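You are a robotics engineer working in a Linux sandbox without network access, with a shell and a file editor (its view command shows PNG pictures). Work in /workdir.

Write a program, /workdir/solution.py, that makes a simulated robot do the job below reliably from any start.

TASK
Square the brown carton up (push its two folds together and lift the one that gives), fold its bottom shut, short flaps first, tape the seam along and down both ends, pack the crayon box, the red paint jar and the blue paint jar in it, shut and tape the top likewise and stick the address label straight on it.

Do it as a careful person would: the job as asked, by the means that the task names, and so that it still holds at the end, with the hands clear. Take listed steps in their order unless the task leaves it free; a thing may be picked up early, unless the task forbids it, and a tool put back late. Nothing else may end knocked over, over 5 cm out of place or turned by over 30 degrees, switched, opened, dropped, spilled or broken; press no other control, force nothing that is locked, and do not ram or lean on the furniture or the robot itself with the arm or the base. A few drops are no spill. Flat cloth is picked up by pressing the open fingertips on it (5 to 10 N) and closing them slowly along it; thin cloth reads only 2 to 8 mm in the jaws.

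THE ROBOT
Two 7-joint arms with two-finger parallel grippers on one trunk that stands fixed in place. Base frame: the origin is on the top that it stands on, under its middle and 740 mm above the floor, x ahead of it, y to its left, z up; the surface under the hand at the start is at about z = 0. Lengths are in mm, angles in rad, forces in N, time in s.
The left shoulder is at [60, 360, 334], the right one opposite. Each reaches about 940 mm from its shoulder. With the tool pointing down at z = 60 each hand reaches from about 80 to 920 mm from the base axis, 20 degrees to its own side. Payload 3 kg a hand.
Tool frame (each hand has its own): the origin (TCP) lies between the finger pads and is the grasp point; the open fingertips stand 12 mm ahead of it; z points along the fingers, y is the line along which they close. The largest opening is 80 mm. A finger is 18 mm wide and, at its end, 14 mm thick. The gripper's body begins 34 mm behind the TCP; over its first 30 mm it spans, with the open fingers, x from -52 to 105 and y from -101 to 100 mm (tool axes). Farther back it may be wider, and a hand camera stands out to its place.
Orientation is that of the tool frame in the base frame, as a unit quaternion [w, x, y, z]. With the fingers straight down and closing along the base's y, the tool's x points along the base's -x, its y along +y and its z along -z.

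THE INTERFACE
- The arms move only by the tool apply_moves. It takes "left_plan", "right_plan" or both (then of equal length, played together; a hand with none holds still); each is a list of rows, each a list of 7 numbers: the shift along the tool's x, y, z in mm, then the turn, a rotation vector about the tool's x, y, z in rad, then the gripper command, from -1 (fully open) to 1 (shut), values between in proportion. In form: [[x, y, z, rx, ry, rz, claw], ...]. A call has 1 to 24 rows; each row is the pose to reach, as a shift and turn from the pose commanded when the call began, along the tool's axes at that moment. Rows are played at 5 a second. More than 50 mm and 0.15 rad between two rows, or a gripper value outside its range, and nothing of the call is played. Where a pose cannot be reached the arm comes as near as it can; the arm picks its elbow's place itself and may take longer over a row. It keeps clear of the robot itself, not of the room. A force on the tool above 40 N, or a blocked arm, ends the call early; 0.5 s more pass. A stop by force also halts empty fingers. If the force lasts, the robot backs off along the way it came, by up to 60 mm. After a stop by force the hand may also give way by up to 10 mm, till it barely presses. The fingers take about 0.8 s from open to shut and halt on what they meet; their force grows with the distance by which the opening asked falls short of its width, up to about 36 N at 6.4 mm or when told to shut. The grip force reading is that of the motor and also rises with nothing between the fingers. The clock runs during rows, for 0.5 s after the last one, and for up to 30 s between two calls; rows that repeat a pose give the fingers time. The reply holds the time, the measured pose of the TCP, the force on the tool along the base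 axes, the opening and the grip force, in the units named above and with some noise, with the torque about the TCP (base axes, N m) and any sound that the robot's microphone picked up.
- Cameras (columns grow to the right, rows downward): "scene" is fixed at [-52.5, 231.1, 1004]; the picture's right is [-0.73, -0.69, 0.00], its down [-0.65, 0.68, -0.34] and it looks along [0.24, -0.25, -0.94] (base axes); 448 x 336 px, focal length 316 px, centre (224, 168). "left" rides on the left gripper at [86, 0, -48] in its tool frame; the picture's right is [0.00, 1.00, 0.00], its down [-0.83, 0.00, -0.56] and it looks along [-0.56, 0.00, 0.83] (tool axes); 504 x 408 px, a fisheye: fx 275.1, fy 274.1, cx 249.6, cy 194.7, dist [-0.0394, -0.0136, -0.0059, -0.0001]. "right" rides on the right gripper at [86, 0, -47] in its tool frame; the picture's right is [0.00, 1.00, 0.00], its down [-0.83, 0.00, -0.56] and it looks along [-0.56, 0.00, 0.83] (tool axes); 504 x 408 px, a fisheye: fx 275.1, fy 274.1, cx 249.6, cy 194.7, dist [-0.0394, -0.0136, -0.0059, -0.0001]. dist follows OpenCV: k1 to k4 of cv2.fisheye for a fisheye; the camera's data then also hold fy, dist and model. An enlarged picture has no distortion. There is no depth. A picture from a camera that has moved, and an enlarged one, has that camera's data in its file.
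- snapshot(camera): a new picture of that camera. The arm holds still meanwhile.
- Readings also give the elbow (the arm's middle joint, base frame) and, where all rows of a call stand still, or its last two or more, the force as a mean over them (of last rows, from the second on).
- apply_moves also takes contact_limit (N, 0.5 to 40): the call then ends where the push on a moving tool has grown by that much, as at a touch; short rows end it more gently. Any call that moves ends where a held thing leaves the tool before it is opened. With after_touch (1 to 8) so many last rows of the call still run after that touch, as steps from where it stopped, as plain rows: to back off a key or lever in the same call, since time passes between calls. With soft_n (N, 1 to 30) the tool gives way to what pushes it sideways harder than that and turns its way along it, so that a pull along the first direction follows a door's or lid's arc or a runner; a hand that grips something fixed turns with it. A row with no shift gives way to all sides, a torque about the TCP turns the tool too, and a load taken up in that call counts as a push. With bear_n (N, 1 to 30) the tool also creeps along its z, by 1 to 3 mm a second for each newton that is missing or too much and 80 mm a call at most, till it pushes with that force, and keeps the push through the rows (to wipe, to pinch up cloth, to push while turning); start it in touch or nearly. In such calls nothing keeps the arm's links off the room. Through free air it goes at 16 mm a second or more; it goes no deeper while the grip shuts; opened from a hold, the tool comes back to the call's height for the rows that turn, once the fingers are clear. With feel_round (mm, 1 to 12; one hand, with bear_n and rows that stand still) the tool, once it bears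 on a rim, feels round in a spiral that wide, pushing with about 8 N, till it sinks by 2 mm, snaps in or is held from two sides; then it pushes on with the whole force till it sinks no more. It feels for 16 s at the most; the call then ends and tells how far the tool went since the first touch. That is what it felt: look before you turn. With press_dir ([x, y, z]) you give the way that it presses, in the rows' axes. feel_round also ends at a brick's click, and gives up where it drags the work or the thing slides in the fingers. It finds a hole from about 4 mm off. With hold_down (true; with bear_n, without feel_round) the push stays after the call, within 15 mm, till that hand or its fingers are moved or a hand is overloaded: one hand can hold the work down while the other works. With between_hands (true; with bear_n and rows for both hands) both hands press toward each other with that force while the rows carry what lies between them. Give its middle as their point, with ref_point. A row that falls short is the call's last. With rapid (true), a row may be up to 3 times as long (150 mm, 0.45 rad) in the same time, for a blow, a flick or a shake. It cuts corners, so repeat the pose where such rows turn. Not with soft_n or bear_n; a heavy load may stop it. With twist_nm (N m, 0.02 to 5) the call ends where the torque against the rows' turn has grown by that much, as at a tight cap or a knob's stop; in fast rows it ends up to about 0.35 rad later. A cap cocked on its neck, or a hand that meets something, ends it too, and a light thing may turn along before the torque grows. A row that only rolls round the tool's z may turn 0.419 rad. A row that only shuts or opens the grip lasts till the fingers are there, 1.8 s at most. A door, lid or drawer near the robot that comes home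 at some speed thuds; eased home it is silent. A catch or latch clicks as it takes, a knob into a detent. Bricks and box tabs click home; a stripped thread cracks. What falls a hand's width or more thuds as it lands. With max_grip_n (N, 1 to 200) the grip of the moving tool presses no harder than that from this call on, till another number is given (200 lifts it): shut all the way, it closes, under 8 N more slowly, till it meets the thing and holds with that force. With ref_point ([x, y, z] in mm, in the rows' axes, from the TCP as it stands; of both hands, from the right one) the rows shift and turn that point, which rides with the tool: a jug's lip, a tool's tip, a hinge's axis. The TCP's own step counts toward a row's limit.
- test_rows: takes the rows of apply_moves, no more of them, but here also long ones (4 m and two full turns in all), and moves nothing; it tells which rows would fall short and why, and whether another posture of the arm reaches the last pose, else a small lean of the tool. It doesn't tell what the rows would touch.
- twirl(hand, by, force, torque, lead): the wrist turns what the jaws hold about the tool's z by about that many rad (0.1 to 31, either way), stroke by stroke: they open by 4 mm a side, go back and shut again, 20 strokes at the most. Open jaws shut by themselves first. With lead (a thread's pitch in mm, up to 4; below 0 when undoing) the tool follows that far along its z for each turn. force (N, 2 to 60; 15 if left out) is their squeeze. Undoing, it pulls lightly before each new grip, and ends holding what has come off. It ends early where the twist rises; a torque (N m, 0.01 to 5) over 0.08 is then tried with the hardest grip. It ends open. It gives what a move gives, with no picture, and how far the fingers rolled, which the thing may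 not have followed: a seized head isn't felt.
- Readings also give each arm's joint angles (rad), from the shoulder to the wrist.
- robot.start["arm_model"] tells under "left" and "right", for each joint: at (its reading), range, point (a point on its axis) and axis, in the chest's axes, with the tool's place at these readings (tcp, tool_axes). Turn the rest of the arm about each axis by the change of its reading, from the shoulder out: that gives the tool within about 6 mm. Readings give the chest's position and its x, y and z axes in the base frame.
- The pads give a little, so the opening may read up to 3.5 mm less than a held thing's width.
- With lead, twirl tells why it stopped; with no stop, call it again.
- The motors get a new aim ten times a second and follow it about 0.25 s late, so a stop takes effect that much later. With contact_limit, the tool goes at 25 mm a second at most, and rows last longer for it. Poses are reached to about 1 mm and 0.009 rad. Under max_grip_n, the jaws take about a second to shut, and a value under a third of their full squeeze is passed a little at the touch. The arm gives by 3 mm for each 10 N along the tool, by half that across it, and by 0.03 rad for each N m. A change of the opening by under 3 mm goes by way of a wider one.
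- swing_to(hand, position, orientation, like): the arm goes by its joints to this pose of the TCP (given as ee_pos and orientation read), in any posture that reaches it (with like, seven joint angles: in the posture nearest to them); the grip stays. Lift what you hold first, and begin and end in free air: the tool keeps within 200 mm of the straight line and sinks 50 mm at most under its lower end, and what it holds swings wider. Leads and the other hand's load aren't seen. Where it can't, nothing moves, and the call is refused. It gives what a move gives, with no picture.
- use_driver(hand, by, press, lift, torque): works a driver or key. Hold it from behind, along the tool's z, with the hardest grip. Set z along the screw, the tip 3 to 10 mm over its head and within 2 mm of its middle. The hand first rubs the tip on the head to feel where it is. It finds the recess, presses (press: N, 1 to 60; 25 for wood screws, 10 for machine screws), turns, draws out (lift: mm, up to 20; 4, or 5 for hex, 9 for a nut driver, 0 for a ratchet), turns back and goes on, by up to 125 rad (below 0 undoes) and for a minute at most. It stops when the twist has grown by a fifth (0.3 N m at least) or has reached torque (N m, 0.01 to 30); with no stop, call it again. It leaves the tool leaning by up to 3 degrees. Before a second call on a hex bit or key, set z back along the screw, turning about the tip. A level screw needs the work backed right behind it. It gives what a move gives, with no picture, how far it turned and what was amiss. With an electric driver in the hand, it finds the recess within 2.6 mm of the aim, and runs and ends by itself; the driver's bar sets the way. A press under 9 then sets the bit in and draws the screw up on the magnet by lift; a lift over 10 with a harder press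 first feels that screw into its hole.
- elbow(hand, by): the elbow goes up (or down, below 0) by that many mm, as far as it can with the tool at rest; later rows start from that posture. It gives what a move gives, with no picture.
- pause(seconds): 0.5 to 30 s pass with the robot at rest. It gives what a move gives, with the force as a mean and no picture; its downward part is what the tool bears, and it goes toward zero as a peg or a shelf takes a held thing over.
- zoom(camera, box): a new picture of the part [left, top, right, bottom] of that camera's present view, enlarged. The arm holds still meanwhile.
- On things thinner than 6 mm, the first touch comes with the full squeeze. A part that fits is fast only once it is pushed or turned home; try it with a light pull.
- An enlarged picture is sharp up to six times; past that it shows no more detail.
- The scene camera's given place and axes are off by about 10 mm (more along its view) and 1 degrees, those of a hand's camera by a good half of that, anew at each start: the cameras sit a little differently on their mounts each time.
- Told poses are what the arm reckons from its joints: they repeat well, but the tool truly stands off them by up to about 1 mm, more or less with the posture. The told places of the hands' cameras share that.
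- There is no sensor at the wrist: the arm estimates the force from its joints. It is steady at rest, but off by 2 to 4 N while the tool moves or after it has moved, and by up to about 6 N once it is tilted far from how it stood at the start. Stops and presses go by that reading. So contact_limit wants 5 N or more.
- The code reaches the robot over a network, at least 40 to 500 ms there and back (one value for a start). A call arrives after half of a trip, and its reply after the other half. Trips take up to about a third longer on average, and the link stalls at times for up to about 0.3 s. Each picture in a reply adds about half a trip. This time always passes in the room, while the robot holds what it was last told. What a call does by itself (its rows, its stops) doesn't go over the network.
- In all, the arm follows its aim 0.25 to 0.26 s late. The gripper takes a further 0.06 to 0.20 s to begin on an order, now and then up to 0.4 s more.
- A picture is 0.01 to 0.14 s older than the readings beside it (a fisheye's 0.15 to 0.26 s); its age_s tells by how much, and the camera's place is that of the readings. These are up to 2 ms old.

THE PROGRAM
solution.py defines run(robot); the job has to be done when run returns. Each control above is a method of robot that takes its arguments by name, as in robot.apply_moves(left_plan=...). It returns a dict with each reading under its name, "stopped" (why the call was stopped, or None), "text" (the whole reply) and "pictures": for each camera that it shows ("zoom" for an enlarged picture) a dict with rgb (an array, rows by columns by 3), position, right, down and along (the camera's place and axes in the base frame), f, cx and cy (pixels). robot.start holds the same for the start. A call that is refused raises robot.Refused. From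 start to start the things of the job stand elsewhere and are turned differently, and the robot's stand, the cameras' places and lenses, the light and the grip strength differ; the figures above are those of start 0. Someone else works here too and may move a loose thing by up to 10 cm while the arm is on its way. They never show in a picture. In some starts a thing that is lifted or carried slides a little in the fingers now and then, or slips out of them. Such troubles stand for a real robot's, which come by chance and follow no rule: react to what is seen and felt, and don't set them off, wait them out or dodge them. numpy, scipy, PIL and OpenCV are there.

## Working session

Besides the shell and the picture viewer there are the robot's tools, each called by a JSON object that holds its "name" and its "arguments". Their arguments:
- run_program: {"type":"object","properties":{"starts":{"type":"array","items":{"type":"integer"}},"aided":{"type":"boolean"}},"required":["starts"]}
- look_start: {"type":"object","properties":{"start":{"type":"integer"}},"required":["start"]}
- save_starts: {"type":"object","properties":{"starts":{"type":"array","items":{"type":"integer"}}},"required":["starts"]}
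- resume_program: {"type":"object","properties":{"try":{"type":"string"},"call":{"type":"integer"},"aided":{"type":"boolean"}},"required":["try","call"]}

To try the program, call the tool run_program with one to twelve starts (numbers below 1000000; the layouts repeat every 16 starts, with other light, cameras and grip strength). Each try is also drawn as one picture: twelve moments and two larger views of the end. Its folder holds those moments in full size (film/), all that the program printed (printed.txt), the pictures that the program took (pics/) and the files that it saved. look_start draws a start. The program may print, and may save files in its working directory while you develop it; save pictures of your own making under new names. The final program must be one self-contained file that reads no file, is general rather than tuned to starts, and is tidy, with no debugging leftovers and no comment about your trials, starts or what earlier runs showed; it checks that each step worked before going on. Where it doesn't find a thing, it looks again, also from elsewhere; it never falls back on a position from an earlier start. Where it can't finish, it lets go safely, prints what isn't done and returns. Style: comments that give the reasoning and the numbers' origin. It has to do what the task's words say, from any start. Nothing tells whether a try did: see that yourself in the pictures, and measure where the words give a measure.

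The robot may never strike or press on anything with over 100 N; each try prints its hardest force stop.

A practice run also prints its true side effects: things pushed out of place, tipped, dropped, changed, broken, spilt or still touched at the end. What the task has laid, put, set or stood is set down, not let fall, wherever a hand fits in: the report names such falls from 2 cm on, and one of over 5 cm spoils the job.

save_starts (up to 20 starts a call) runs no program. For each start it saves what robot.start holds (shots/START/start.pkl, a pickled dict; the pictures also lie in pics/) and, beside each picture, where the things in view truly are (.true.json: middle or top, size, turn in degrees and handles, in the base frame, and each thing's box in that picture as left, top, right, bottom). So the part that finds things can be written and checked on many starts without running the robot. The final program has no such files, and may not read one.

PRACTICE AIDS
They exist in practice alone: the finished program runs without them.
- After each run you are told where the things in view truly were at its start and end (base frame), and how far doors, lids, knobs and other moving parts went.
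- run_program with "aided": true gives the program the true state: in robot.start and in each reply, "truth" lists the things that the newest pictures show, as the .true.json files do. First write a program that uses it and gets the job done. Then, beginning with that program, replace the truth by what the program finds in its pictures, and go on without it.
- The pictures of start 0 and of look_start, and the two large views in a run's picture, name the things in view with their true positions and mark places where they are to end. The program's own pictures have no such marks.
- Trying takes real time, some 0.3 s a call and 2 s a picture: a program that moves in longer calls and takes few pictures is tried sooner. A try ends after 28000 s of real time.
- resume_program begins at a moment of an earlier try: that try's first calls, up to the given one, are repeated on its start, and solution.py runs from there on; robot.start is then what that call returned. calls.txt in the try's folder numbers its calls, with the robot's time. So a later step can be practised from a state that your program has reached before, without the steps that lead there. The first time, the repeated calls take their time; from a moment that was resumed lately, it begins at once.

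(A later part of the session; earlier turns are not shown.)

{"name": "run_program", "arguments": {"starts": [100,101,102,103,104,105,107,109,112,114]}}

```text
start 100: the program ran to its end; ended at 1053 s after 484 calls; force stops 0; side effects: none; picture: runs/058_start100/film.png
truly, at the start (base frame, mm): crayon box middle [325.0, 256.0, 17.0], turned 179.0 degrees; brown carton inside top [68.0, -165.0, 74.0], turned -90.0 degrees; paint jar middle [364.0, 166.0, 26.0], turned 176.0 degrees; paint jar middle [274.0, 172.0, 26.0], turned 176.0 degrees; address label middle [22.0, 165.0, 75.0], turned -90.0 degrees; carton leaflet middle [510.0, -165.0, 133.0], turned -90.0 degrees; brown carton left top flap middle [190.0, -135.0, 8.0], turned to 0.0 degrees (shut 90.0, open 0.0); brown carton front top flap middle [194.0, -165.0, 2.0], turned to 0.0 degrees (shut 90.0, open 0.0); purple painting shirt middle [370.0, 541.0, 6.0], its own corners (two of the hem, then the upper outer ends) [[203.0, 310.0, 8.0], [536.0, 310.0, 3.0], [622.0, 655.0, 3.0], [118.0, 655.0, 8.0]], the middle of its top edge [370.0, 744.0, 6.0], 100% lying open; goods board middle [322.0, 214.0, 3.0], turned 176.0 degrees; brown carton back top flap middle [194.0, -305.0, 11.0], turned to 0.0 degrees (shut 90.0, open 0.0); orange painting shirt middle [330.0, 541.0, 2.0], its own corners (two of the hem, then the upper outer ends) [[163.0, 310.0, 2.0], [497.0, 310.0, 2.0], [582.0, 656.0, 2.0], [78.0, 656.0, 3.0]], the middle of its top edge [330.0, 744.0, 2.0], 100% lying open; brown carton left wall middle [111.0, -135.0, 8.0], turned to 2.0 degrees (shut 90.0, open 0.0)
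truly, at the end (base frame, mm): brown carton middle [373.0, -118.0, 50.0], turned -80.0 degrees; brown carton inside top [302.0, -131.0, 8.0], turned -80.0 degrees; address label middle [267.0, -136.0, 100.0], turned -168.0 degrees; purple painting shirt middle [370.0, 541.0, 6.0], its own corners (two of the hem, then the upper outer ends) [[203.0, 310.0, 8.0], [536.0, 310.0, 3.0], [622.0, 655.0, 3.0], [118.0, 655.0, 8.0]], the middle of its top edge [370.0, 744.0, 6.0], 100% lying open; orange painting shirt middle [330.0, 541.0, 2.0], its own corners (two of the hem, then the upper outer ends) [[163.0, 310.0, 2.0], [497.0, 310.0, 2.0], [582.0, 656.0, 2.0], [78.0, 656.0, 3.0]], the middle of its top edge [330.0, 744.0, 2.0], 100% lying open; red tape gun middle [175.0, -536.0, 29.0], turned 10.0 degrees; brown carton right top flap middle [314.0, -195.0, 93.0], turned to 91.8 degrees (shut 90.0, open 0.0); brown carton right wall middle [320.0, -230.0, 50.0], turned to 91.1 degrees (shut 90.0, open 0.0)
truly, parts that move: brown carton left top flap turns from 90 (shut) to 0 (open) degrees: 0 at the start, -149.8 to 158.4 on the way, 96 at the end; brown carton front top flap turns from 90 (shut) to 0 (open) degrees: 0 at the start, -97.2 to 90.5 on the way, 90.4 at the end; brown carton back top flap turns from 90 (shut) to 0 (open) degrees: 0 at the start, -100.7 to 90.6 on the way, 90.3 at the end; brown carton left wall turns from 90 (shut) to 0 (open) degrees: 2 at the start, 2 to 135 on the way, 91.1 at the end; brown carton back wall turns from 90 (shut) to 0 (open) degrees: 178 at the start, 45 to 178 on the way, 88.9 at the end; brown carton back bottom flap turns from 90 (shut) to 0 (open) degrees: 0 at the start, 0 to 90.3 on the way, 89.9 at the end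; brown carton front bottom flap turns from 90 (shut) to 0 (open) degrees: 0 at the start, 0 to 90.3 on the way, 90 at the end; brown carton left bottom flap turns from 90 (shut) to 0 (open) degrees: 0 at the start, 0 to 151.3 on the way, 89.7 at the end
The carton is packed, taped and labelled.

start 101: the program ran to its end; ended at 1141 s after 518 calls; force stops 0; side effects: none; picture: runs/058_start101/film.png
truly, at the start (base frame, mm): crayon box middle [235.0, 63.0, 17.0], turned -37.0 degrees; brown carton inside top [68.0, -165.0, 74.0], turned -90.0 degrees; paint jar middle [257.0, 158.0, 26.0], turned -40.0 degrees; paint jar middle [325.0, 100.0, 26.0], turned -40.0 degrees; address label middle [22.0, 165.0, 75.0], turned -90.0 degrees; carton leaflet middle [510.0, -165.0, 133.0], turned -90.0 degrees
truly, at the end (base frame, mm): brown carton middle [371.0, -148.0, 50.0], turned -80.0 degrees; brown carton inside top [300.0, -160.0, 8.0], turned -80.0 degrees; address label middle [264.0, -166.0, 100.0], turned -170.0 degrees; purple painting shirt middle [370.0, 541.0, 6.0], its own corners (two of the hem, then the upper outer ends) [[203.0, 310.0, 8.0], [536.0, 310.0, 3.0], [622.0, 655.0, 3.0], [118.0, 655.0, 8.0]], the middle of its top edge [370.0, 744.0, 6.0], 100% lying open; orange painting shirt middle [330.0, 541.0, 2.0], its own corners (two of the hem, then the upper outer ends) [[163.0, 310.0, 2.0], [497.0, 310.0, 2.0], [582.0, 656.0, 2.0], [78.0, 656.0, 3.0]], the middle of its top edge [330.0, 744.0, 2.0], 100% lying open; brown carton right top flap middle [312.0, -225.0, 91.0], turned to 94.7 degrees (shut 90.0, open 0.0); brown carton right wall middle [318.0, -260.0, 50.0], turned to 90.1 degrees (shut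 90.0, open 0.0); red tape gun middle [175.0, -538.0, 29.0], turned 9.0 degrees; brown carton front top flap middle [336.0, -154.0, 98.0], turned to 90.6 degrees (shut 90.0, open 0.0)
truly, parts that move: brown carton back top flap turns from 90 (shut) to 0 (open) degrees: 0 at the start, -100.3 to 90.6 on the way, 90.4 at the end; brown carton right top flap turns from 90 (shut) to 0 (open) degrees: -0 at the start, -145.1 to 156.2 on the way, 94.7 at the end; brown carton front top flap turns from 90 (shut) to 0 (open) degrees: 0 at the start, -100.4 to 90.7 on the way, 90.6 at the end; brown carton left top flap turns from 90 (shut) to 0 (open) degrees: 0 at the start, -146.7 to 154.1 on the way, 93.5 at the end; brown carton back wall turns from 90 (shut) to 0 (open) degrees: 178 at the start, 45 to 178 on the way, 89.9 at the end; brown carton left wall turns from 90 (shut) to 0 (open) degrees: 2 at the start, 2 to 135 on the way, 90.1 at the end; brown carton back bottom flap turns from 90 (shut) to 0 (open) degrees: 0 at the start, 0 to 90.4 on the way, 89.9 at the end; brown carton front bottom flap turns from 90 (shut) to 0 (open) degrees: 0 at the start, 0 to 90.4 on the way, 90 at the end
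Trying again, as the tape gun slid in the fingers.
The carton is packed, taped and labelled.

start 102: the program ran to its end; ended at 406 s after 159 calls; force stops 1, the hardest at 40 N; side effects: none; picture: runs/058_start102/film.png
truly, at the start (base frame, mm): crayon box middle [321.0, 199.0, 17.0], turned 103.0 degrees; brown carton inside top [68.0, -165.0, 74.0], turned -90.0 degrees; paint jar middle [243.0, 140.0, 26.0], turned 100.0 degrees; paint jar middle [228.0, 229.0, 26.0], turned 100.0 degrees; address label middle [22.0, 165.0, 75.0], turned -90.0 degrees; carton leaflet middle [510.0, -165.0, 133.0], turned -90.0 degrees; purple painting shirt middle [370.0, 541.0, 6.0], its own corners (two of the hem, then the upper outer ends) [[203.0, 310.0, 8.0], [536.0, 310.0, 3.0], [621.0, 655.0, 3.0], [118.0, 655.0, 8.0]], the middle of its top edge [370.0, 744.0, 6.0], 100% lying open; brown carton front top flap middle [194.0, -165.0, 2.0], turned to 0.0 degrees (shut 90.0, open 0.0); brown carton left top flap middle [190.0, -135.0, 8.0], turned to 0.0 degrees (shut 90.0, open 0.0); brown carton back top flap middle [194.0, -305.0, 11.0], turned to 0.0 degrees (shut 90.0, open 0.0); orange painting shirt middle [330.0, 541.0, 2.0], its own corners (two of the hem, then the upper outer ends) [[163.0, 310.0, 2.0], [497.0, 310.0, 2.0], [582.0, 656.0, 2.0], [77.0, 656.0, 3.0]], the middle of its top edge [330.0, 744.0, 2.0], 100% lying open; goods board middle [280.0, 192.0, 3.0], turned 100.0 degrees
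truly, at the end (base frame, mm): brown carton middle [466.0, -203.0, 2.0], turned -102.0 degrees; crayon box middle [321.0, 199.0, 17.0], turned 103.0 degrees; paint jar middle [243.0, 140.0, 26.0], turned 100.0 degrees; paint jar middle [228.0, 229.0, 26.0], turned 100.0 degrees; address label middle [22.0, 165.0, 75.0], turned -90.0 degrees; brown carton back wall middle [454.0, -260.0, 133.0], turned to 114.7 degrees (shut 90.0, open 0.0); brown carton back bottom flap middle [372.0, -243.0, 133.0], turned to 0.0 degrees (shut 90.0, open 0.0); brown carton back top flap middle [536.0, -278.0, 132.0], turned to 0.6 degrees (shut 90.0, open 0.0); brown carton right wall middle [439.0, -331.0, 67.0], turned to 65.3 degrees (shut 90.0, open 0.0); brown carton right bottom flap middle [360.0, -314.0, 66.0], turned to -0.0 degrees (shut 90.0, open 0.0); brown carton right top flap middle [517.0, -348.0, 66.0], turned to -0.6 degrees (shut 90.0, open 0.0); purple painting shirt middle [370.0, 541.0, 6.0], its own corners (two of the hem, then the upper outer ends) [[203.0, 310.0, 8.0], [536.0, 310.0, 3.0], [621.0, 655.0, 3.0], [118.0, 655.0, 8.0]], the middle of its top edge [370.0, 744.0, 6.0], 100% lying open; orange painting shirt middle [330.0, 541.0, 2.0], its own corners (two of the hem, then the upper outer ends) [[163.0, 310.0, 2.0], [497.0, 310.0, 2.0], [582.0, 656.0, 2.0], [77.0, 656.0, 3.0]], the middle of its top edge [330.0, 744.0, 2.0], 100% lying open; red tape gun middle [170.0, -515.0, 29.0], turned 10.0 degrees
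truly, parts that move: brown carton front top flap turns from 90 (shut) to 0 (open) degrees: 0 at the start, 0 to 4 on the way, 1.2 at the end; brown carton left top flap turns from 90 (shut) to 0 (open) degrees: 0 at the start, 0 to 0.5 on the way, 0.4 at the end; brown carton back top flap turns from 90 (shut) to 0 (open) degrees: 0 at the start, 0 to 7.6 on the way, 0.6 at the end; brown carton back wall turns from 90 (shut) to 0 (open) degrees: 178 at the start, 45 to 178 on the way, 114.7 at the end; brown carton left wall turns from 90 (shut) to 0 (open) degrees: 2 at the start, 2 to 135 on the way, 65.3 at the end; brown carton back bottom flap turns from 90 (shut) to 0 (open) degrees: 0 at the start, 0 to 0 on the way, 0 at the end; brown carton front bottom flap turns from 90 (shut) to 0 (open) degrees: 0 at the start, 0 to 0.3 on the way, 0.3 at the end; brown carton left bottom flap turns from 90 (shut) to 0 (open) degrees: 0 at the start, 0 to 0 on the way, 0 at the end
Trying again, as a move was stopped (stopped in row 13 (left hand): the force on the tool passed its limit at 40 N (the readings are from after the stop); the commanded pose is now the measured one).
Trying again, as the carton was not found.
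Trying again, as the carton was not found.
Could not square the carton, as the carton was not found.
Not done: square the carton; stand it bottom up; fold the bottom shut; tape the bottom; turn the carton over; spread the top flaps; pack the crayon box; pack the red paint jar; pack the blue paint jar; fold the top shut; bring the carton to the taping place; tape the top and put the gun back; lay the label on; press the label on; take the carton off the leaflet's place; put the leaflet back.

start 103: the program ran to its end; ended at 1063 s after 503 calls; force stops 0; side effects: none; picture: runs/058_start103/film.png
truly, at the start (base frame, mm): crayon box middle [348.0, 145.0, 17.0], turned 21.0 degrees; brown carton inside top [81.0, -87.0, 74.0], turned -88.0 degrees; paint jar middle [278.0, 213.0, 26.0], turned 18.0 degrees; paint jar middle [364.0, 241.0, 26.0], turned 18.0 degrees; address label middle [27.0, 177.0, 75.0], turned -113.0 degrees; carton leaflet middle [492.0, -173.0, 133.0], turned -92.0 degrees; purple painting shirt middle [370.0, 541.0, 6.0], its own corners (two of the hem, then the upper outer ends) [[203.0, 310.0, 8.0], [536.0, 310.0, 3.0], [622.0, 655.0, 3.0], [118.0, 655.0, 8.0]], the middle of its top edge [370.0, 744.0, 6.0], 100% lying open; orange painting shirt middle [330.0, 541.0, 2.0], its own corners (two of the hem, then the upper outer ends) [[163.0, 310.0, 2.0], [497.0, 310.0, 2.0], [582.0, 656.0, 2.0], [78.0, 656.0, 3.0]], the middle of its top edge [330.0, 744.0, 2.0], 100% lying open; brown carton front top flap middle [206.0, -82.0, 2.0], turned to 0.0 degrees (shut 90.0, open 0.0); brown carton left top flap middle [202.0, -52.0, 8.0], turned to 0.0 degrees (shut 90.0, open 0.0); brown carton back top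 flap middle [211.0, -222.0, 11.0], turned to 0.0 degrees (shut 90.0, open 0.0); brown carton right top flap middle [208.0, -252.0, 4.0], turned to -0.0 degrees (shut 90.0, open 0.0); goods board middle [335.0, 184.0, 3.0], turned 18.0 degrees; brown carton left wall middle [122.0, -55.0, 8.0], turned to 2.0 degrees (shut 90.0, open 0.0); brown carton back wall middle [127.0, -225.0, 11.0], turned to 178.0 degrees (shut 90.0, open 0.0)
truly, at the end (base frame, mm): brown carton middle [360.0, -117.0, 50.0], turned -79.0 degrees; brown carton inside top [289.0, -130.0, 8.0], turned -79.0 degrees; address label middle [253.0, -130.0, 100.0], turned -169.0 degrees; purple painting shirt middle [370.0, 541.0, 6.0], its own corners (two of the hem, then the upper outer ends) [[203.0, 310.0, 8.0], [536.0, 310.0, 3.0], [622.0, 655.0, 3.0], [118.0, 655.0, 8.0]], the middle of its top edge [370.0, 744.0, 6.0], 100% lying open; orange painting shirt middle [330.0, 541.0, 2.0], its own corners (two of the hem, then the upper outer ends) [[163.0, 310.0, 2.0], [497.0, 310.0, 2.0], [582.0, 656.0, 2.0], [78.0, 656.0, 3.0]], the middle of its top edge [330.0, 744.0, 2.0], 100% lying open; brown carton right top flap middle [302.0, -195.0, 91.0], turned to 95.1 degrees (shut 90.0, open 0.0); red tape gun middle [156.0, -545.0, 29.0], turned 21.0 degrees; brown carton right wall middle [308.0, -230.0, 50.0], turned to 90.2 degrees (shut 90.0, open 0.0); carton leaflet middle [490.0, -176.0, 133.0], turned -91.0 degrees
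truly, parts that move: brown carton front top flap turns from 90 (shut) to 0 (open) degrees: 0 at the start, -99.9 to 90.7 on the way, 90.6 at the end; brown carton left top flap turns from 90 (shut) to 0 (open) degrees: 0 at the start, -146.9 to 156.7 on the way, 95.1 at the end; brown carton back top flap turns from 90 (shut) to 0 (open) degrees: 0 at the start, -100.2 to 90.7 on the way, 90.5 at the end; brown carton right top flap turns from 90 (shut) to 0 (open) degrees: -0 at the start, -143.6 to 156.7 on the way, 95.1 at the end; brown carton left wall turns from 90 (shut) to 0 (open) degrees: 2 at the start, 2 to 135 on the way, 90.2 at the end; brown carton back wall turns from 90 (shut) to 0 (open) degrees: 178 at the start, 45 to 178 on the way, 89.8 at the end; brown carton back bottom flap turns from 90 (shut) to 0 (open) degrees: 0 at the start, 0 to 90.4 on the way, 89.9 at the end; brown carton front bottom flap turns from 90 (shut) to 0 (open) degrees: 0 at the start, 0 to 90.4 on the way, 90 at the end
The carton is packed, taped and labelled.

start 104: the program ran to its end; ended at 1035 s after 476 calls; force stops 0; side effects: none; picture: runs/058_start104/film.png
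truly, at the start (base frame, mm): crayon box middle [263.0, 108.0, 17.0], turned 88.0 degrees; brown carton inside top [68.0, -165.0, 74.0], turned -90.0 degrees; paint jar middle [173.0, 70.0, 26.0], turned 85.0 degrees; paint jar middle [180.0, 160.0, 26.0], turned 85.0 degrees; address label middle [22.0, 165.0, 75.0], turned -90.0 degrees; carton leaflet middle [510.0, -165.0, 133.0], turned -90.0 degrees; goods board middle [221.0, 111.0, 3.0], turned 85.0 degrees
truly, at the end (base frame, mm): brown carton middle [380.0, -118.0, 50.0], turned -80.0 degrees; brown carton inside top [309.0, -131.0, 8.0], turned -80.0 degrees; address label middle [271.0, -134.0, 100.0], turned -169.0 degrees; purple painting shirt middle [370.0, 541.0, 6.0], its own corners (two of the hem, then the upper outer ends) [[203.0, 310.0, 8.0], [536.0, 310.0, 3.0], [621.0, 655.0, 3.0], [118.0, 655.0, 8.0]], the middle of its top edge [370.0, 744.0, 6.0], 100% lying open; orange painting shirt middle [330.0, 541.0, 2.0], its own corners (two of the hem, then the upper outer ends) [[163.0, 310.0, 2.0], [497.0, 310.0, 2.0], [582.0, 656.0, 2.0], [77.0, 656.0, 3.0]], the middle of its top edge [330.0, 744.0, 2.0], 100% lying open; red tape gun middle [175.0, -538.0, 29.0], turned 10.0 degrees; brown carton right top flap middle [321.0, -196.0, 92.0], turned to 93.9 degrees (shut 90.0, open 0.0); brown carton right wall middle [327.0, -231.0, 50.0], turned to 90.6 degrees (shut 90.0, open 0.0)
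truly, parts that move: brown carton back top flap turns from 90 (shut) to 0 (open) degrees: 0 at the start, -101.4 to 90.6 on the way, 90.4 at the end; brown carton front top flap turns from 90 (shut) to 0 (open) degrees: 0 at the start, -100.2 to 90.6 on the way, 90.5 at the end; brown carton left top flap turns from 90 (shut) to 0 (open) degrees: 0 at the start, -146.9 to 156.8 on the way, 95 at the end; brown carton back wall turns from 90 (shut) to 0 (open) degrees: 178 at the start, 45 to 178 on the way, 89.4 at the end; brown carton left wall turns from 90 (shut) to 0 (open) degrees: 2 at the start, 2 to 135 on the way, 90.6 at the end; brown carton back bottom flap turns from 90 (shut) to 0 (open) degrees: 0 at the start, 0 to 90.3 on the way, 89.9 at the end; brown carton front bottom flap turns from 90 (shut) to 0 (open) degrees: 0 at the start, 0 to 90.3 on the way, 90 at the end; brown carton left bottom flap turns from 90 (shut) to 0 (open) degrees: 0 at the start, 0 to 150 on the way, 89.7 at the end
The carton is packed, taped and labelled.

start 105: the program ran to its end; ended at 1301 s after 578 calls; force stops 0; side effects: none; picture: runs/058_start105/film.png
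truly, at the start (base frame, mm): crayon box middle [299.0, 187.0, 17.0], turned 170.0 degrees; brown carton inside top [31.0, -180.0, 74.0], turned -87.0 degrees; paint jar middle [324.0, 92.0, 26.0], turned 167.0 degrees; paint jar middle [236.0, 112.0, 26.0], turned 167.0 degrees; address label middle [22.0, 148.0, 75.0], turned -81.0 degrees; carton leaflet middle [512.0, -187.0, 133.0], turned -96.0 degrees; brown carton back top flap middle [163.0, -315.0, 11.0], turned to 0.0 degrees (shut 90.0, open 0.0); brown carton right top flap middle [160.0, -345.0, 4.0], turned to -0.0 degrees (shut 90.0, open 0.0); red tape gun middle [175.0, -527.0, 29.0], turned 16.0 degrees; brown carton front top flap middle [156.0, -175.0, 2.0], turned to 0.0 degrees (shut 90.0, open 0.0); brown carton left top flap middle [151.0, -145.0, 8.0], turned to 0.0 degrees (shut 90.0, open 0.0)
truly, at the end (base frame, mm): brown carton middle [525.0, -129.0, 50.0], turned -75.0 degrees; crayon box middle [459.0, -188.0, 18.0], turned -166.0 degrees; paint jar middle [483.0, -126.0, 25.0], turned 4.0 degrees; address label middle [22.0, 148.0, 75.0], turned -81.0 degrees; purple painting shirt middle [370.0, 541.0, 6.0], its own corners (two of the hem, then the upper outer ends) [[203.0, 310.0, 8.0], [536.0, 310.0, 3.0], [621.0, 655.0, 3.0], [118.0, 655.0, 8.0]], the middle of its top edge [370.0, 744.0, 6.0], 100% lying open; orange painting shirt middle [330.0, 541.0, 2.0], its own corners (two of the hem, then the upper outer ends) [[163.0, 310.0, 2.0], [497.0, 310.0, 2.0], [582.0, 656.0, 2.0], [77.0, 656.0, 3.0]], the middle of its top edge [330.0, 744.0, 2.0], 100% lying open; brown carton right top flap middle [472.0, -211.0, 93.0], turned to 92.3 degrees (shut 90.0, open 0.0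); brown carton back top flap middle [410.0, -158.0, 123.0], turned to 45.8 degrees (shut 90.0, open 0.0); brown carton right wall middle [481.0, -245.0, 50.0], turned to 90.5 degrees (shut 90.0, open 0.0)
truly, parts that move: brown carton back top flap turns from 90 (shut) to 0 (open) degrees: 0 at the start, -101 to 87.1 on the way, 45.8 at the end; brown carton right top flap turns from 90 (shut) to 0 (open) degrees: -0 at the start, -142.6 to 152.3 on the way, 92.3 at the end; brown carton front top flap turns from 90 (shut) to 0 (open) degrees: 0 at the start, -100.1 to 87.6 on the way, 46.6 at the end; brown carton left top flap turns from 90 (shut) to 0 (open) degrees: 0 at the start, -148.4 to 158 on the way, 95.8 at the end; brown carton back wall turns from 90 (shut) to 0 (open) degrees: 178 at the start, 45 to 178 on the way, 89.5 at the end; brown carton left wall turns from 90 (shut) to 0 (open) degrees: 2 at the start, 2 to 135 on the way, 90.5 at the end; brown carton back bottom flap turns from 90 (shut) to 0 (open) degrees: 0 at the start, 0 to 90.3 on the way, 90 at the end; brown carton left bottom flap turns from 90 (shut) to 0 (open) degrees: 0 at the start, 0 to 150.5 on the way, 89.7 at the end
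Trying again, as the blue paint jar slipped out of the fingers.
Trying again, as the tape gun slipped out of the fingers.
Trying again, as the tape gun was not found.
Trying again, as the tape gun was not found.
Could not tape the top and put the gun back, as the tape gun was not found.
Not done: tape the top and put the gun back; lay the label on; press the label on; take the carton off the leaflet's place; put the leaflet back.

start 107: the program did not end by itself; ended at 393 s after 138 calls; force stops 0; side effects: parcel gun is still touched; picture: runs/058_start107/film.png
truly, at the start (base frame, mm): crayon box middle [376.0, 143.0, 17.0], turned 12.0 degrees; brown carton inside top [119.0, -104.0, 74.0], turned -89.0 degrees; paint jar middle [318.0, 222.0, 26.0], turned 9.0 degrees; paint jar middle [407.0, 235.0, 26.0], turned 9.0 degrees; address label middle [-2.0, 175.0, 75.0], turned -91.0 degrees; carton leaflet middle [506.0, -164.0, 133.0], turned -82.0 degrees; goods board middle [369.0, 184.0, 3.0], turned 9.0 degrees; purple painting shirt middle [370.0, 541.0, 6.0], its own corners (two of the hem, then the upper outer ends) [[203.0, 310.0, 8.0], [536.0, 310.0, 3.0], [622.0, 655.0, 3.0], [118.0, 655.0, 8.0]], the middle of its top edge [370.0, 744.0, 6.0], 100% lying open; orange painting shirt middle [330.0, 541.0, 2.0], its own corners (two of the hem, then the upper outer ends) [[163.0, 310.0, 2.0], [497.0, 310.0, 2.0], [582.0, 656.0, 2.0], [78.0, 656.0, 3.0]], the middle of its top edge [330.0, 744.0, 2.0], 100% lying open; brown carton left top flap middle [241.0, -72.0, 8.0], turned to 0.0 degrees (shut 90.0, open 0.0); brown carton front top flap middle [245.0, -102.0, 2.0], turned to 0.0 degrees (shut 90.0, open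 0.0); brown carton back top flap middle [247.0, -242.0, 11.0], turned to 0.0 degrees (shut 90.0, open 0.0)
truly, at the end (base frame, mm): brown carton middle [384.0, -160.0, 119.0], turned -76.0 degrees; crayon box middle [376.0, 143.0, 17.0], turned 12.0 degrees; brown carton inside top [454.0, -142.0, 161.0], turned -76.0 degrees; paint jar middle [318.0, 222.0, 26.0], turned 9.0 degrees; paint jar middle [407.0, 235.0, 26.0], turned 9.0 degrees; address label middle [-2.0, 175.0, 75.0], turned -91.0 degrees; red tape gun middle [554.0, -425.0, 226.0], turned 111.0 degrees; brown carton right wall middle [479.0, -241.0, 119.0], turned to 90.3 degrees (shut 90.0, open 0.0); brown carton right bottom flap middle [470.0, -206.0, 164.0], turned to 88.9 degrees (shut 90.0, open 0.0); brown carton right top flap middle [479.0, -241.0, 39.0], turned to 0.0 degrees (shut 90.0, open 0.0); brown carton back bottom flap middle [497.0, -131.0, 190.0], turned to 50.8 degrees (shut 90.0, open 0.0); brown carton front bottom flap middle [411.0, -153.0, 190.0], turned to 50.1 degrees (shut 90.0, open 0.0); brown carton back wall middle [523.0, -124.0, 119.0], turned to 89.7 degrees (shut 90.0, open 0.0); brown carton back top flap middle [523.0, -124.0, 35.0], turned to 0.4 degrees (shut 90.0, open 0.0); brown carton left bottom flap middle [438.0, -78.0, 165.0], turned to 87.1 degrees (shut 90.0, open 0.0); purple painting shirt middle [370.0, 541.0, 6.0], its own corners (two of the hem, then the upper outer ends) [[203.0, 310.0, 8.0], [536.0, 310.0, 3.0], [622.0, 655.0, 3.0], [118.0, 655.0, 8.0]], the middle of its top edge [370.0, 744.0, 6.0], 100% lying open
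truly, parts that move: brown carton left top flap turns from 90 (shut) to 0 (open) degrees: 0 at the start, 0 to 0.5 on the way, 0.4 at the end; brown carton front top flap turns from 90 (shut) to 0 (open) degrees: 0 at the start, -0.3 to 0.5 on the way, 0.4 at the end; brown carton back top flap turns from 90 (shut) to 0 (open) degrees: 0 at the start, 0 to 1.2 on the way, 0.4 at the end; brown carton right top flap turns from 90 (shut) to 0 (open) degrees: -0 at the start, -0 to -0 on the way, 0 at the end; brown carton back wall turns from 90 (shut) to 0 (open) degrees: 178 at the start, 45 to 178 on the way, 89.7 at the end; brown carton left wall turns from 90 (shut) to 0 (open) degrees: 2 at the start, 2 to 135 on the way, 90.3 at the end; brown carton back bottom flap turns from 90 (shut) to 0 (open) degrees: 0 at the start, 0 to 86.8 on the way, 50.8 at the end; brown carton front bottom flap turns from 90 (shut) to 0 (open) degrees: 0 at the start, 0 to 85.7 on the way, 50.1 at the end

start 109: the program ran to its end; ended at 1057 s after 484 calls; force stops 0; side effects: none; picture: runs/058_start109/film.png
truly, at the start (base frame, mm): crayon box middle [308.0, 177.0, 17.0], turned -179.0 degrees; brown carton inside top [85.0, -130.0, 74.0], turned -95.0 degrees; paint jar middle [350.0, 89.0, 26.0], turned 178.0 degrees; paint jar middle [260.0, 92.0, 26.0], turned 178.0 degrees; address label middle [41.0, 169.0, 75.0], turned -84.0 degrees; carton leaflet middle [499.0, -191.0, 133.0], turned -95.0 degrees; goods board middle [306.0, 135.0, 3.0], turned 178.0 degrees; purple painting shirt middle [370.0, 541.0, 6.0], its own corners (two of the hem, then the upper outer ends) [[203.0, 310.0, 8.0], [536.0, 310.0, 3.0], [622.0, 655.0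, 3.0], [118.0, 655.0, 8.0]], the middle of its top edge [370.0, 744.0, 6.0], 100% lying open
truly, at the end (base frame, mm): brown carton middle [361.0, -118.0, 50.0], turned -79.0 degrees; brown carton inside top [291.0, -131.0, 8.0], turned -79.0 degrees; address label middle [253.0, -135.0, 100.0], turned -168.0 degrees; purple painting shirt middle [370.0, 541.0, 6.0], its own corners (two of the hem, then the upper outer ends) [[203.0, 310.0, 8.0], [536.0, 310.0, 3.0], [622.0, 655.0, 3.0], [118.0, 655.0, 8.0]], the middle of its top edge [370.0, 744.0, 6.0], 100% lying open; orange painting shirt middle [330.0, 541.0, 2.0], its own corners (two of the hem, then the upper outer ends) [[163.0, 310.0, 2.0], [497.0, 310.0, 2.0], [582.0, 656.0, 2.0], [78.0, 656.0, 3.0]], the middle of its top edge [330.0, 744.0, 2.0], 100% lying open; brown carton right top flap middle [304.0, -195.0, 92.0], turned to 94.1 degrees (shut 90.0, open 0.0); brown carton right wall middle [310.0, -230.0, 50.0], turned to 91.1 degrees (shut 90.0, open 0.0); carton leaflet middle [496.0, -189.0, 133.0], turned -94.0 degrees; red tape gun middle [133.0, -537.0, 29.0], turned 9.0 degrees
truly, parts that move: brown carton back top flap turns from 90 (shut) to 0 (open) degrees: 0 at the start, -99.8 to 90.6 on the way, 90.4 at the end; brown carton front top flap turns from 90 (shut) to 0 (open) degrees: 0 at the start, -98.2 to 90.6 on the way, 90.5 at the end; brown carton left top flap turns from 90 (shut) to 0 (open) degrees: 0 at the start, -147.4 to 157.1 on the way, 95.2 at the end; brown carton back wall turns from 90 (shut) to 0 (open) degrees: 178 at the start, 45 to 178 on the way, 88.9 at the end; brown carton left wall turns from 90 (shut) to 0 (open) degrees: 2 at the start, 2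 to 135 on the way, 91.1 at the end; brown carton back bottom flap turns from 90 (shut) to 0 (open) degrees: 0 at the start, 0 to 90.4 on the way, 89.9 at the end; brown carton left bottom flap turns from 90 (shut) to 0 (open) degrees: 0 at the start, 0 to 151.6 on the way, 89.7 at the end; brown carton front bottom flap turns from 90 (shut) to 0 (open) degrees: 0 at the start, 0 to 90.4 on the way, 90 at the end
The carton is packed, taped and labelled.

start 112: the program ran to its end; ended at 880 s after 375 calls; force stops 4, the hardest at 40 N; side effects: none; picture: runs/058_start112/film.png
truly, at the start (base frame, mm): brown carton middle [113.0, -176.0, 2.0], turned -107.0 degrees; crayon box middle [363.0, 158.0, 17.0], turned -40.0 degrees; brown carton inside top [73.0, -164.0, 74.0], turned -107.0 degrees; paint jar middle [389.0, 252.0, 26.0], turned -43.0 degrees; paint jar middle [455.0, 191.0, 26.0], turned -43.0 degrees; address label middle [39.0, 128.0, 75.0], turned -76.0 degrees; carton leaflet middle [514.0, -173.0, 133.0], turned -93.0 degrees; goods board middle [392.0, 188.0, 3.0], turned -43.0 degrees; purple painting shirt middle [370.0, 541.0, 6.0], its own corners (two of the hem, then the upper outer ends) [[203.0, 310.0, 8.0], [536.0, 310.0, 3.0], [622.0, 655.0, 3.0], [118.0, 655.0, 8.0]], the middle of its top edge [370.0, 744.0, 6.0], 100% lying open; orange painting shirt middle [330.0, 541.0, 2.0], its own corners (two of the hem, then the upper outer ends) [[163.0, 310.0, 2.0], [497.0, 310.0, 2.0], [582.0, 656.0, 2.0], [78.0, 656.0, 3.0]], the middle of its top edge [330.0, 744.0, 2.0], 100% lying open; brown carton left top flap middle [198.0, -171.0, 8.0], turned to 0.0 degrees (shut 90.0, open 0.0)
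truly, at the end (base frame, mm): brown carton middle [510.0, -198.0, 50.0], turned -70.0 degrees; crayon box middle [448.0, -257.0, 18.0], turned 15.0 degrees; brown carton inside top [443.0, -223.0, 8.0], turned -70.0 degrees; paint jar middle [405.0, -192.0, 30.0], turned 15.0 degrees; paint jar middle [479.0, -198.0, 25.0], turned -151.0 degrees; address label middle [39.0, 128.0, 75.0], turned -76.0 degrees; brown carton back top flap middle [348.0, -255.0, 120.0], turned to -51.4 degrees (shut 90.0, open 0.0); brown carton right top flap middle [466.0, -285.0, 85.0], turned to 104.8 degrees (shut 90.0, open 0.0); brown carton right wall middle [477.0, -318.0, 50.0], turned to 90.6 degrees (shut 90.0, open 0.0); red tape gun middle [251.0, -552.0, 29.0], turned 10.0 degrees; purple painting shirt middle [370.0, 541.0, 6.0], its own corners (two of the hem, then the upper outer ends) [[203.0, 310.0, 8.0], [536.0, 310.0, 3.0], [622.0, 655.0, 3.0], [118.0, 655.0, 8.0]], the middle of its top edge [370.0, 744.0, 6.0], 100% lying open; orange painting shirt middle [330.0, 541.0, 2.0], its own corners (two of the hem, then the upper outer ends) [[163.0, 310.0, 2.0], [497.0, 310.0, 2.0], [582.0, 656.0, 2.0], [78.0, 656.0, 3.0]], the middle of its top edge [330.0, 744.0, 2.0], 100% lying open; brown carton back wall middle [375.0, -246.0, 50.0], turned to 89.4 degrees (shut 90.0, open 0.0); brown carton front top flap middle [536.0, -189.0, 121.0], turned to -50.6 degrees (shut 90.0, open 0.0); brown carton left top flap middle [418.0, -157.0, 109.0], turned to 65.8 degrees (shut 90.0, open 0.0); brown carton right bottom flap middle [466.0, -284.0, 5.0], turned to 89.7 degrees (shut 90.0, open 0.0)
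truly, parts that move: brown carton left top flap turns from 90 (shut) to 0 (open) degrees: 0 at the start, -147.7 to 124.3 on the way, 65.8 at the end; brown carton front top flap turns from 90 (shut) to 0 (open) degrees: 0 at the start, -98.9 to 0.9 on the way, -50.6 at the end; brown carton back top flap turns from 90 (shut) to 0 (open) degrees: 0 at the start, -101 to 2 on the way, -51.4 at the end; brown carton left wall turns from 90 (shut) to 0 (open) degrees: 2 at the start, 2 to 135 on the way, 90.6 at the end; brown carton back wall turns from 90 (shut) to 0 (open) degrees: 178 at the start, 45 to 178 on the way, 89.4 at the end; brown carton left bottom flap turns from 90 (shut) to 0 (open) degrees: 0 at the start, 0 to 150.1 on the way, 89.7 at the end; brown carton front bottom flap turns from 90 (shut) to 0 (open) degrees: 0 at the start, 0 to 90.4 on the way, 90 at the end; brown carton back bottom flap turns from 90 (shut) to 0 (open) degrees: 0 at the start, 0 to 90.4 on the way, 90 at the end
Trying again, as the red paint jar was not found.
Trying again, as a move was stopped (stopped in row 7 (left hand): the force on the tool passed its limit at 40 N (the readings are from after the stop); the commanded pose is now the measured one).
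Trying again, as a move was stopped (stopped in row 7 (left hand): the force on the tool passed its limit at 40 N (the readings are from after the stop); the commanded pose is now the measured one).
Trying again, as a move was stopped (stopped in row 7 (left hand): the force on the tool passed its limit at 40 N (the readings are from after the stop); the commanded pose is now the measured one).
Could not fold the top shut, as a move was stopped (stopped in row 7 (left hand): the force on the tool passed its limit at 40 N (the readings are from after the stop); the commanded pose is now the measured one).
Not done: fold the top shut; bring the carton to the taping place; tape the top and put the gun back; lay the label on; press the label on; take the carton off the leaflet's place; put the leaflet back.

start 114: the program ran to its end; ended at 1079 s after 512 calls; force stops 0; side effects: none; picture: runs/058_start114/film.png
truly, at the start (base frame, mm): brown carton middle [163.0, -136.0, 2.0], turned -106.0 degrees; crayon box middle [245.0, 188.0, 17.0], turned -111.0 degrees; brown carton inside top [123.0, -125.0, 74.0], turned -106.0 degrees; paint jar middle [343.0, 194.0, 26.0], turned -114.0 degrees; paint jar middle [306.0, 112.0, 26.0], turned -114.0 degrees; address label middle [6.0, 157.0, 75.0], turned -106.0 degrees; carton leaflet middle [516.0, -170.0, 133.0], turned -86.0 degrees; goods board middle [283.0, 171.0, 3.0], turned -114.0 degrees; brown carton left top flap middle [248.0, -129.0, 8.0], turned to 0.0 degrees (shut 90.0, open 0.0); brown carton front top flap middle [244.0, -159.0, 2.0], turned to 0.0 degrees (shut 90.0, open 0.0)
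truly, at the end (base frame, mm): brown carton middle [381.0, -117.0, 50.0], turned -79.0 degrees; brown carton inside top [311.0, -130.0, 8.0], turned -79.0 degrees; address label middle [270.0, -137.0, 100.0], turned -169.0 degrees; purple painting shirt middle [370.0, 541.0, 6.0], its own corners (two of the hem, then the upper outer ends) [[203.0, 310.0, 8.0], [536.0, 310.0, 3.0], [622.0, 655.0, 3.0], [118.0, 655.0, 8.0]], the middle of its top edge [370.0, 744.0, 6.0], 100% lying open; orange painting shirt middle [330.0, 541.0, 2.0], its own corners (two of the hem, then the upper outer ends) [[163.0, 310.0, 2.0], [497.0, 310.0, 2.0], [582.0, 656.0, 2.0], [78.0, 656.0, 3.0]], the middle of its top edge [330.0, 744.0, 2.0], 100% lying open; brown carton right top flap middle [323.0, -195.0, 92.0], turned to 94.3 degrees (shut 90.0, open 0.0); red tape gun middle [166.0, -541.0, 29.0], turned 11.0 degrees; brown carton right wall middle [329.0, -230.0, 50.0], turned to 90.1 degrees (shut 90.0, open 0.0)
truly, parts that move: brown carton left top flap turns from 90 (shut) to 0 (open) degrees: 0 at the start, -147.2 to 155.8 on the way, 94.6 at the end; brown carton front top flap turns from 90 (shut) to 0 (open) degrees: 0 at the start, -98.9 to 90.7 on the way, 90.6 at the end; brown carton back top flap turns from 90 (shut) to 0 (open) degrees: 0 at the start, -100.2 to 90.7 on the way, 90.4 at the end; brown carton left wall turns from 90 (shut) to 0 (open) degrees: 2 at the start, 2 to 135 on the way, 90.1 at the end; brown carton back wall turns from 90 (shut) to 0 (open) degrees: 178 at the start, 45 to 178 on the way, 89.9 at the end; brown carton back bottom flap turns from 90 (shut) to 0 (open) degrees: 0 at the start, 0 to 90.4 on the way, 90 at the end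; brown carton left bottom flap turns from 90 (shut) to 0 (open) degrees: 0 at the start, 0 to 150.7 on the way, 89.7 at the end; brown carton front bottom flap turns from 90 (shut) to 0 (open) degrees: 0 at the start, 0 to 90.4 on the way, 90 at the end
Trying again, as the red paint jar slipped out of the fingers.
Trying again, as the red paint jar slipped out of the fingers.
The carton is packed, taped and labelled.
```

```bash
cd /workdir && ls
```

```text
a.py
a2.py
build.py
ca.py
cam.py
cb.py
cc.py
cd.py
ce.py
ed.py
fa.py
fb.py
ft.py
hb.py
hd.py
last.sh
lb.py
lg.py
lib.py
m.sh
mock.py
mont.py
pics
rs.py
runs
s1.py
s10.py
s11.py
s12.py
s13.py
s14.py
s15.py
s16.py
s17.py
s18.py
s19.py
s2.py
s3.py
s4.py
s5.py
s6.py
s7.py
s8.py
s9.py
shots
solution.py
sp.py
src
src_054
src_056
src_probe
start0
t
tl.py
tp.py
tr.py
v
vw.py
wa.py
wa2.py
ws.py
```

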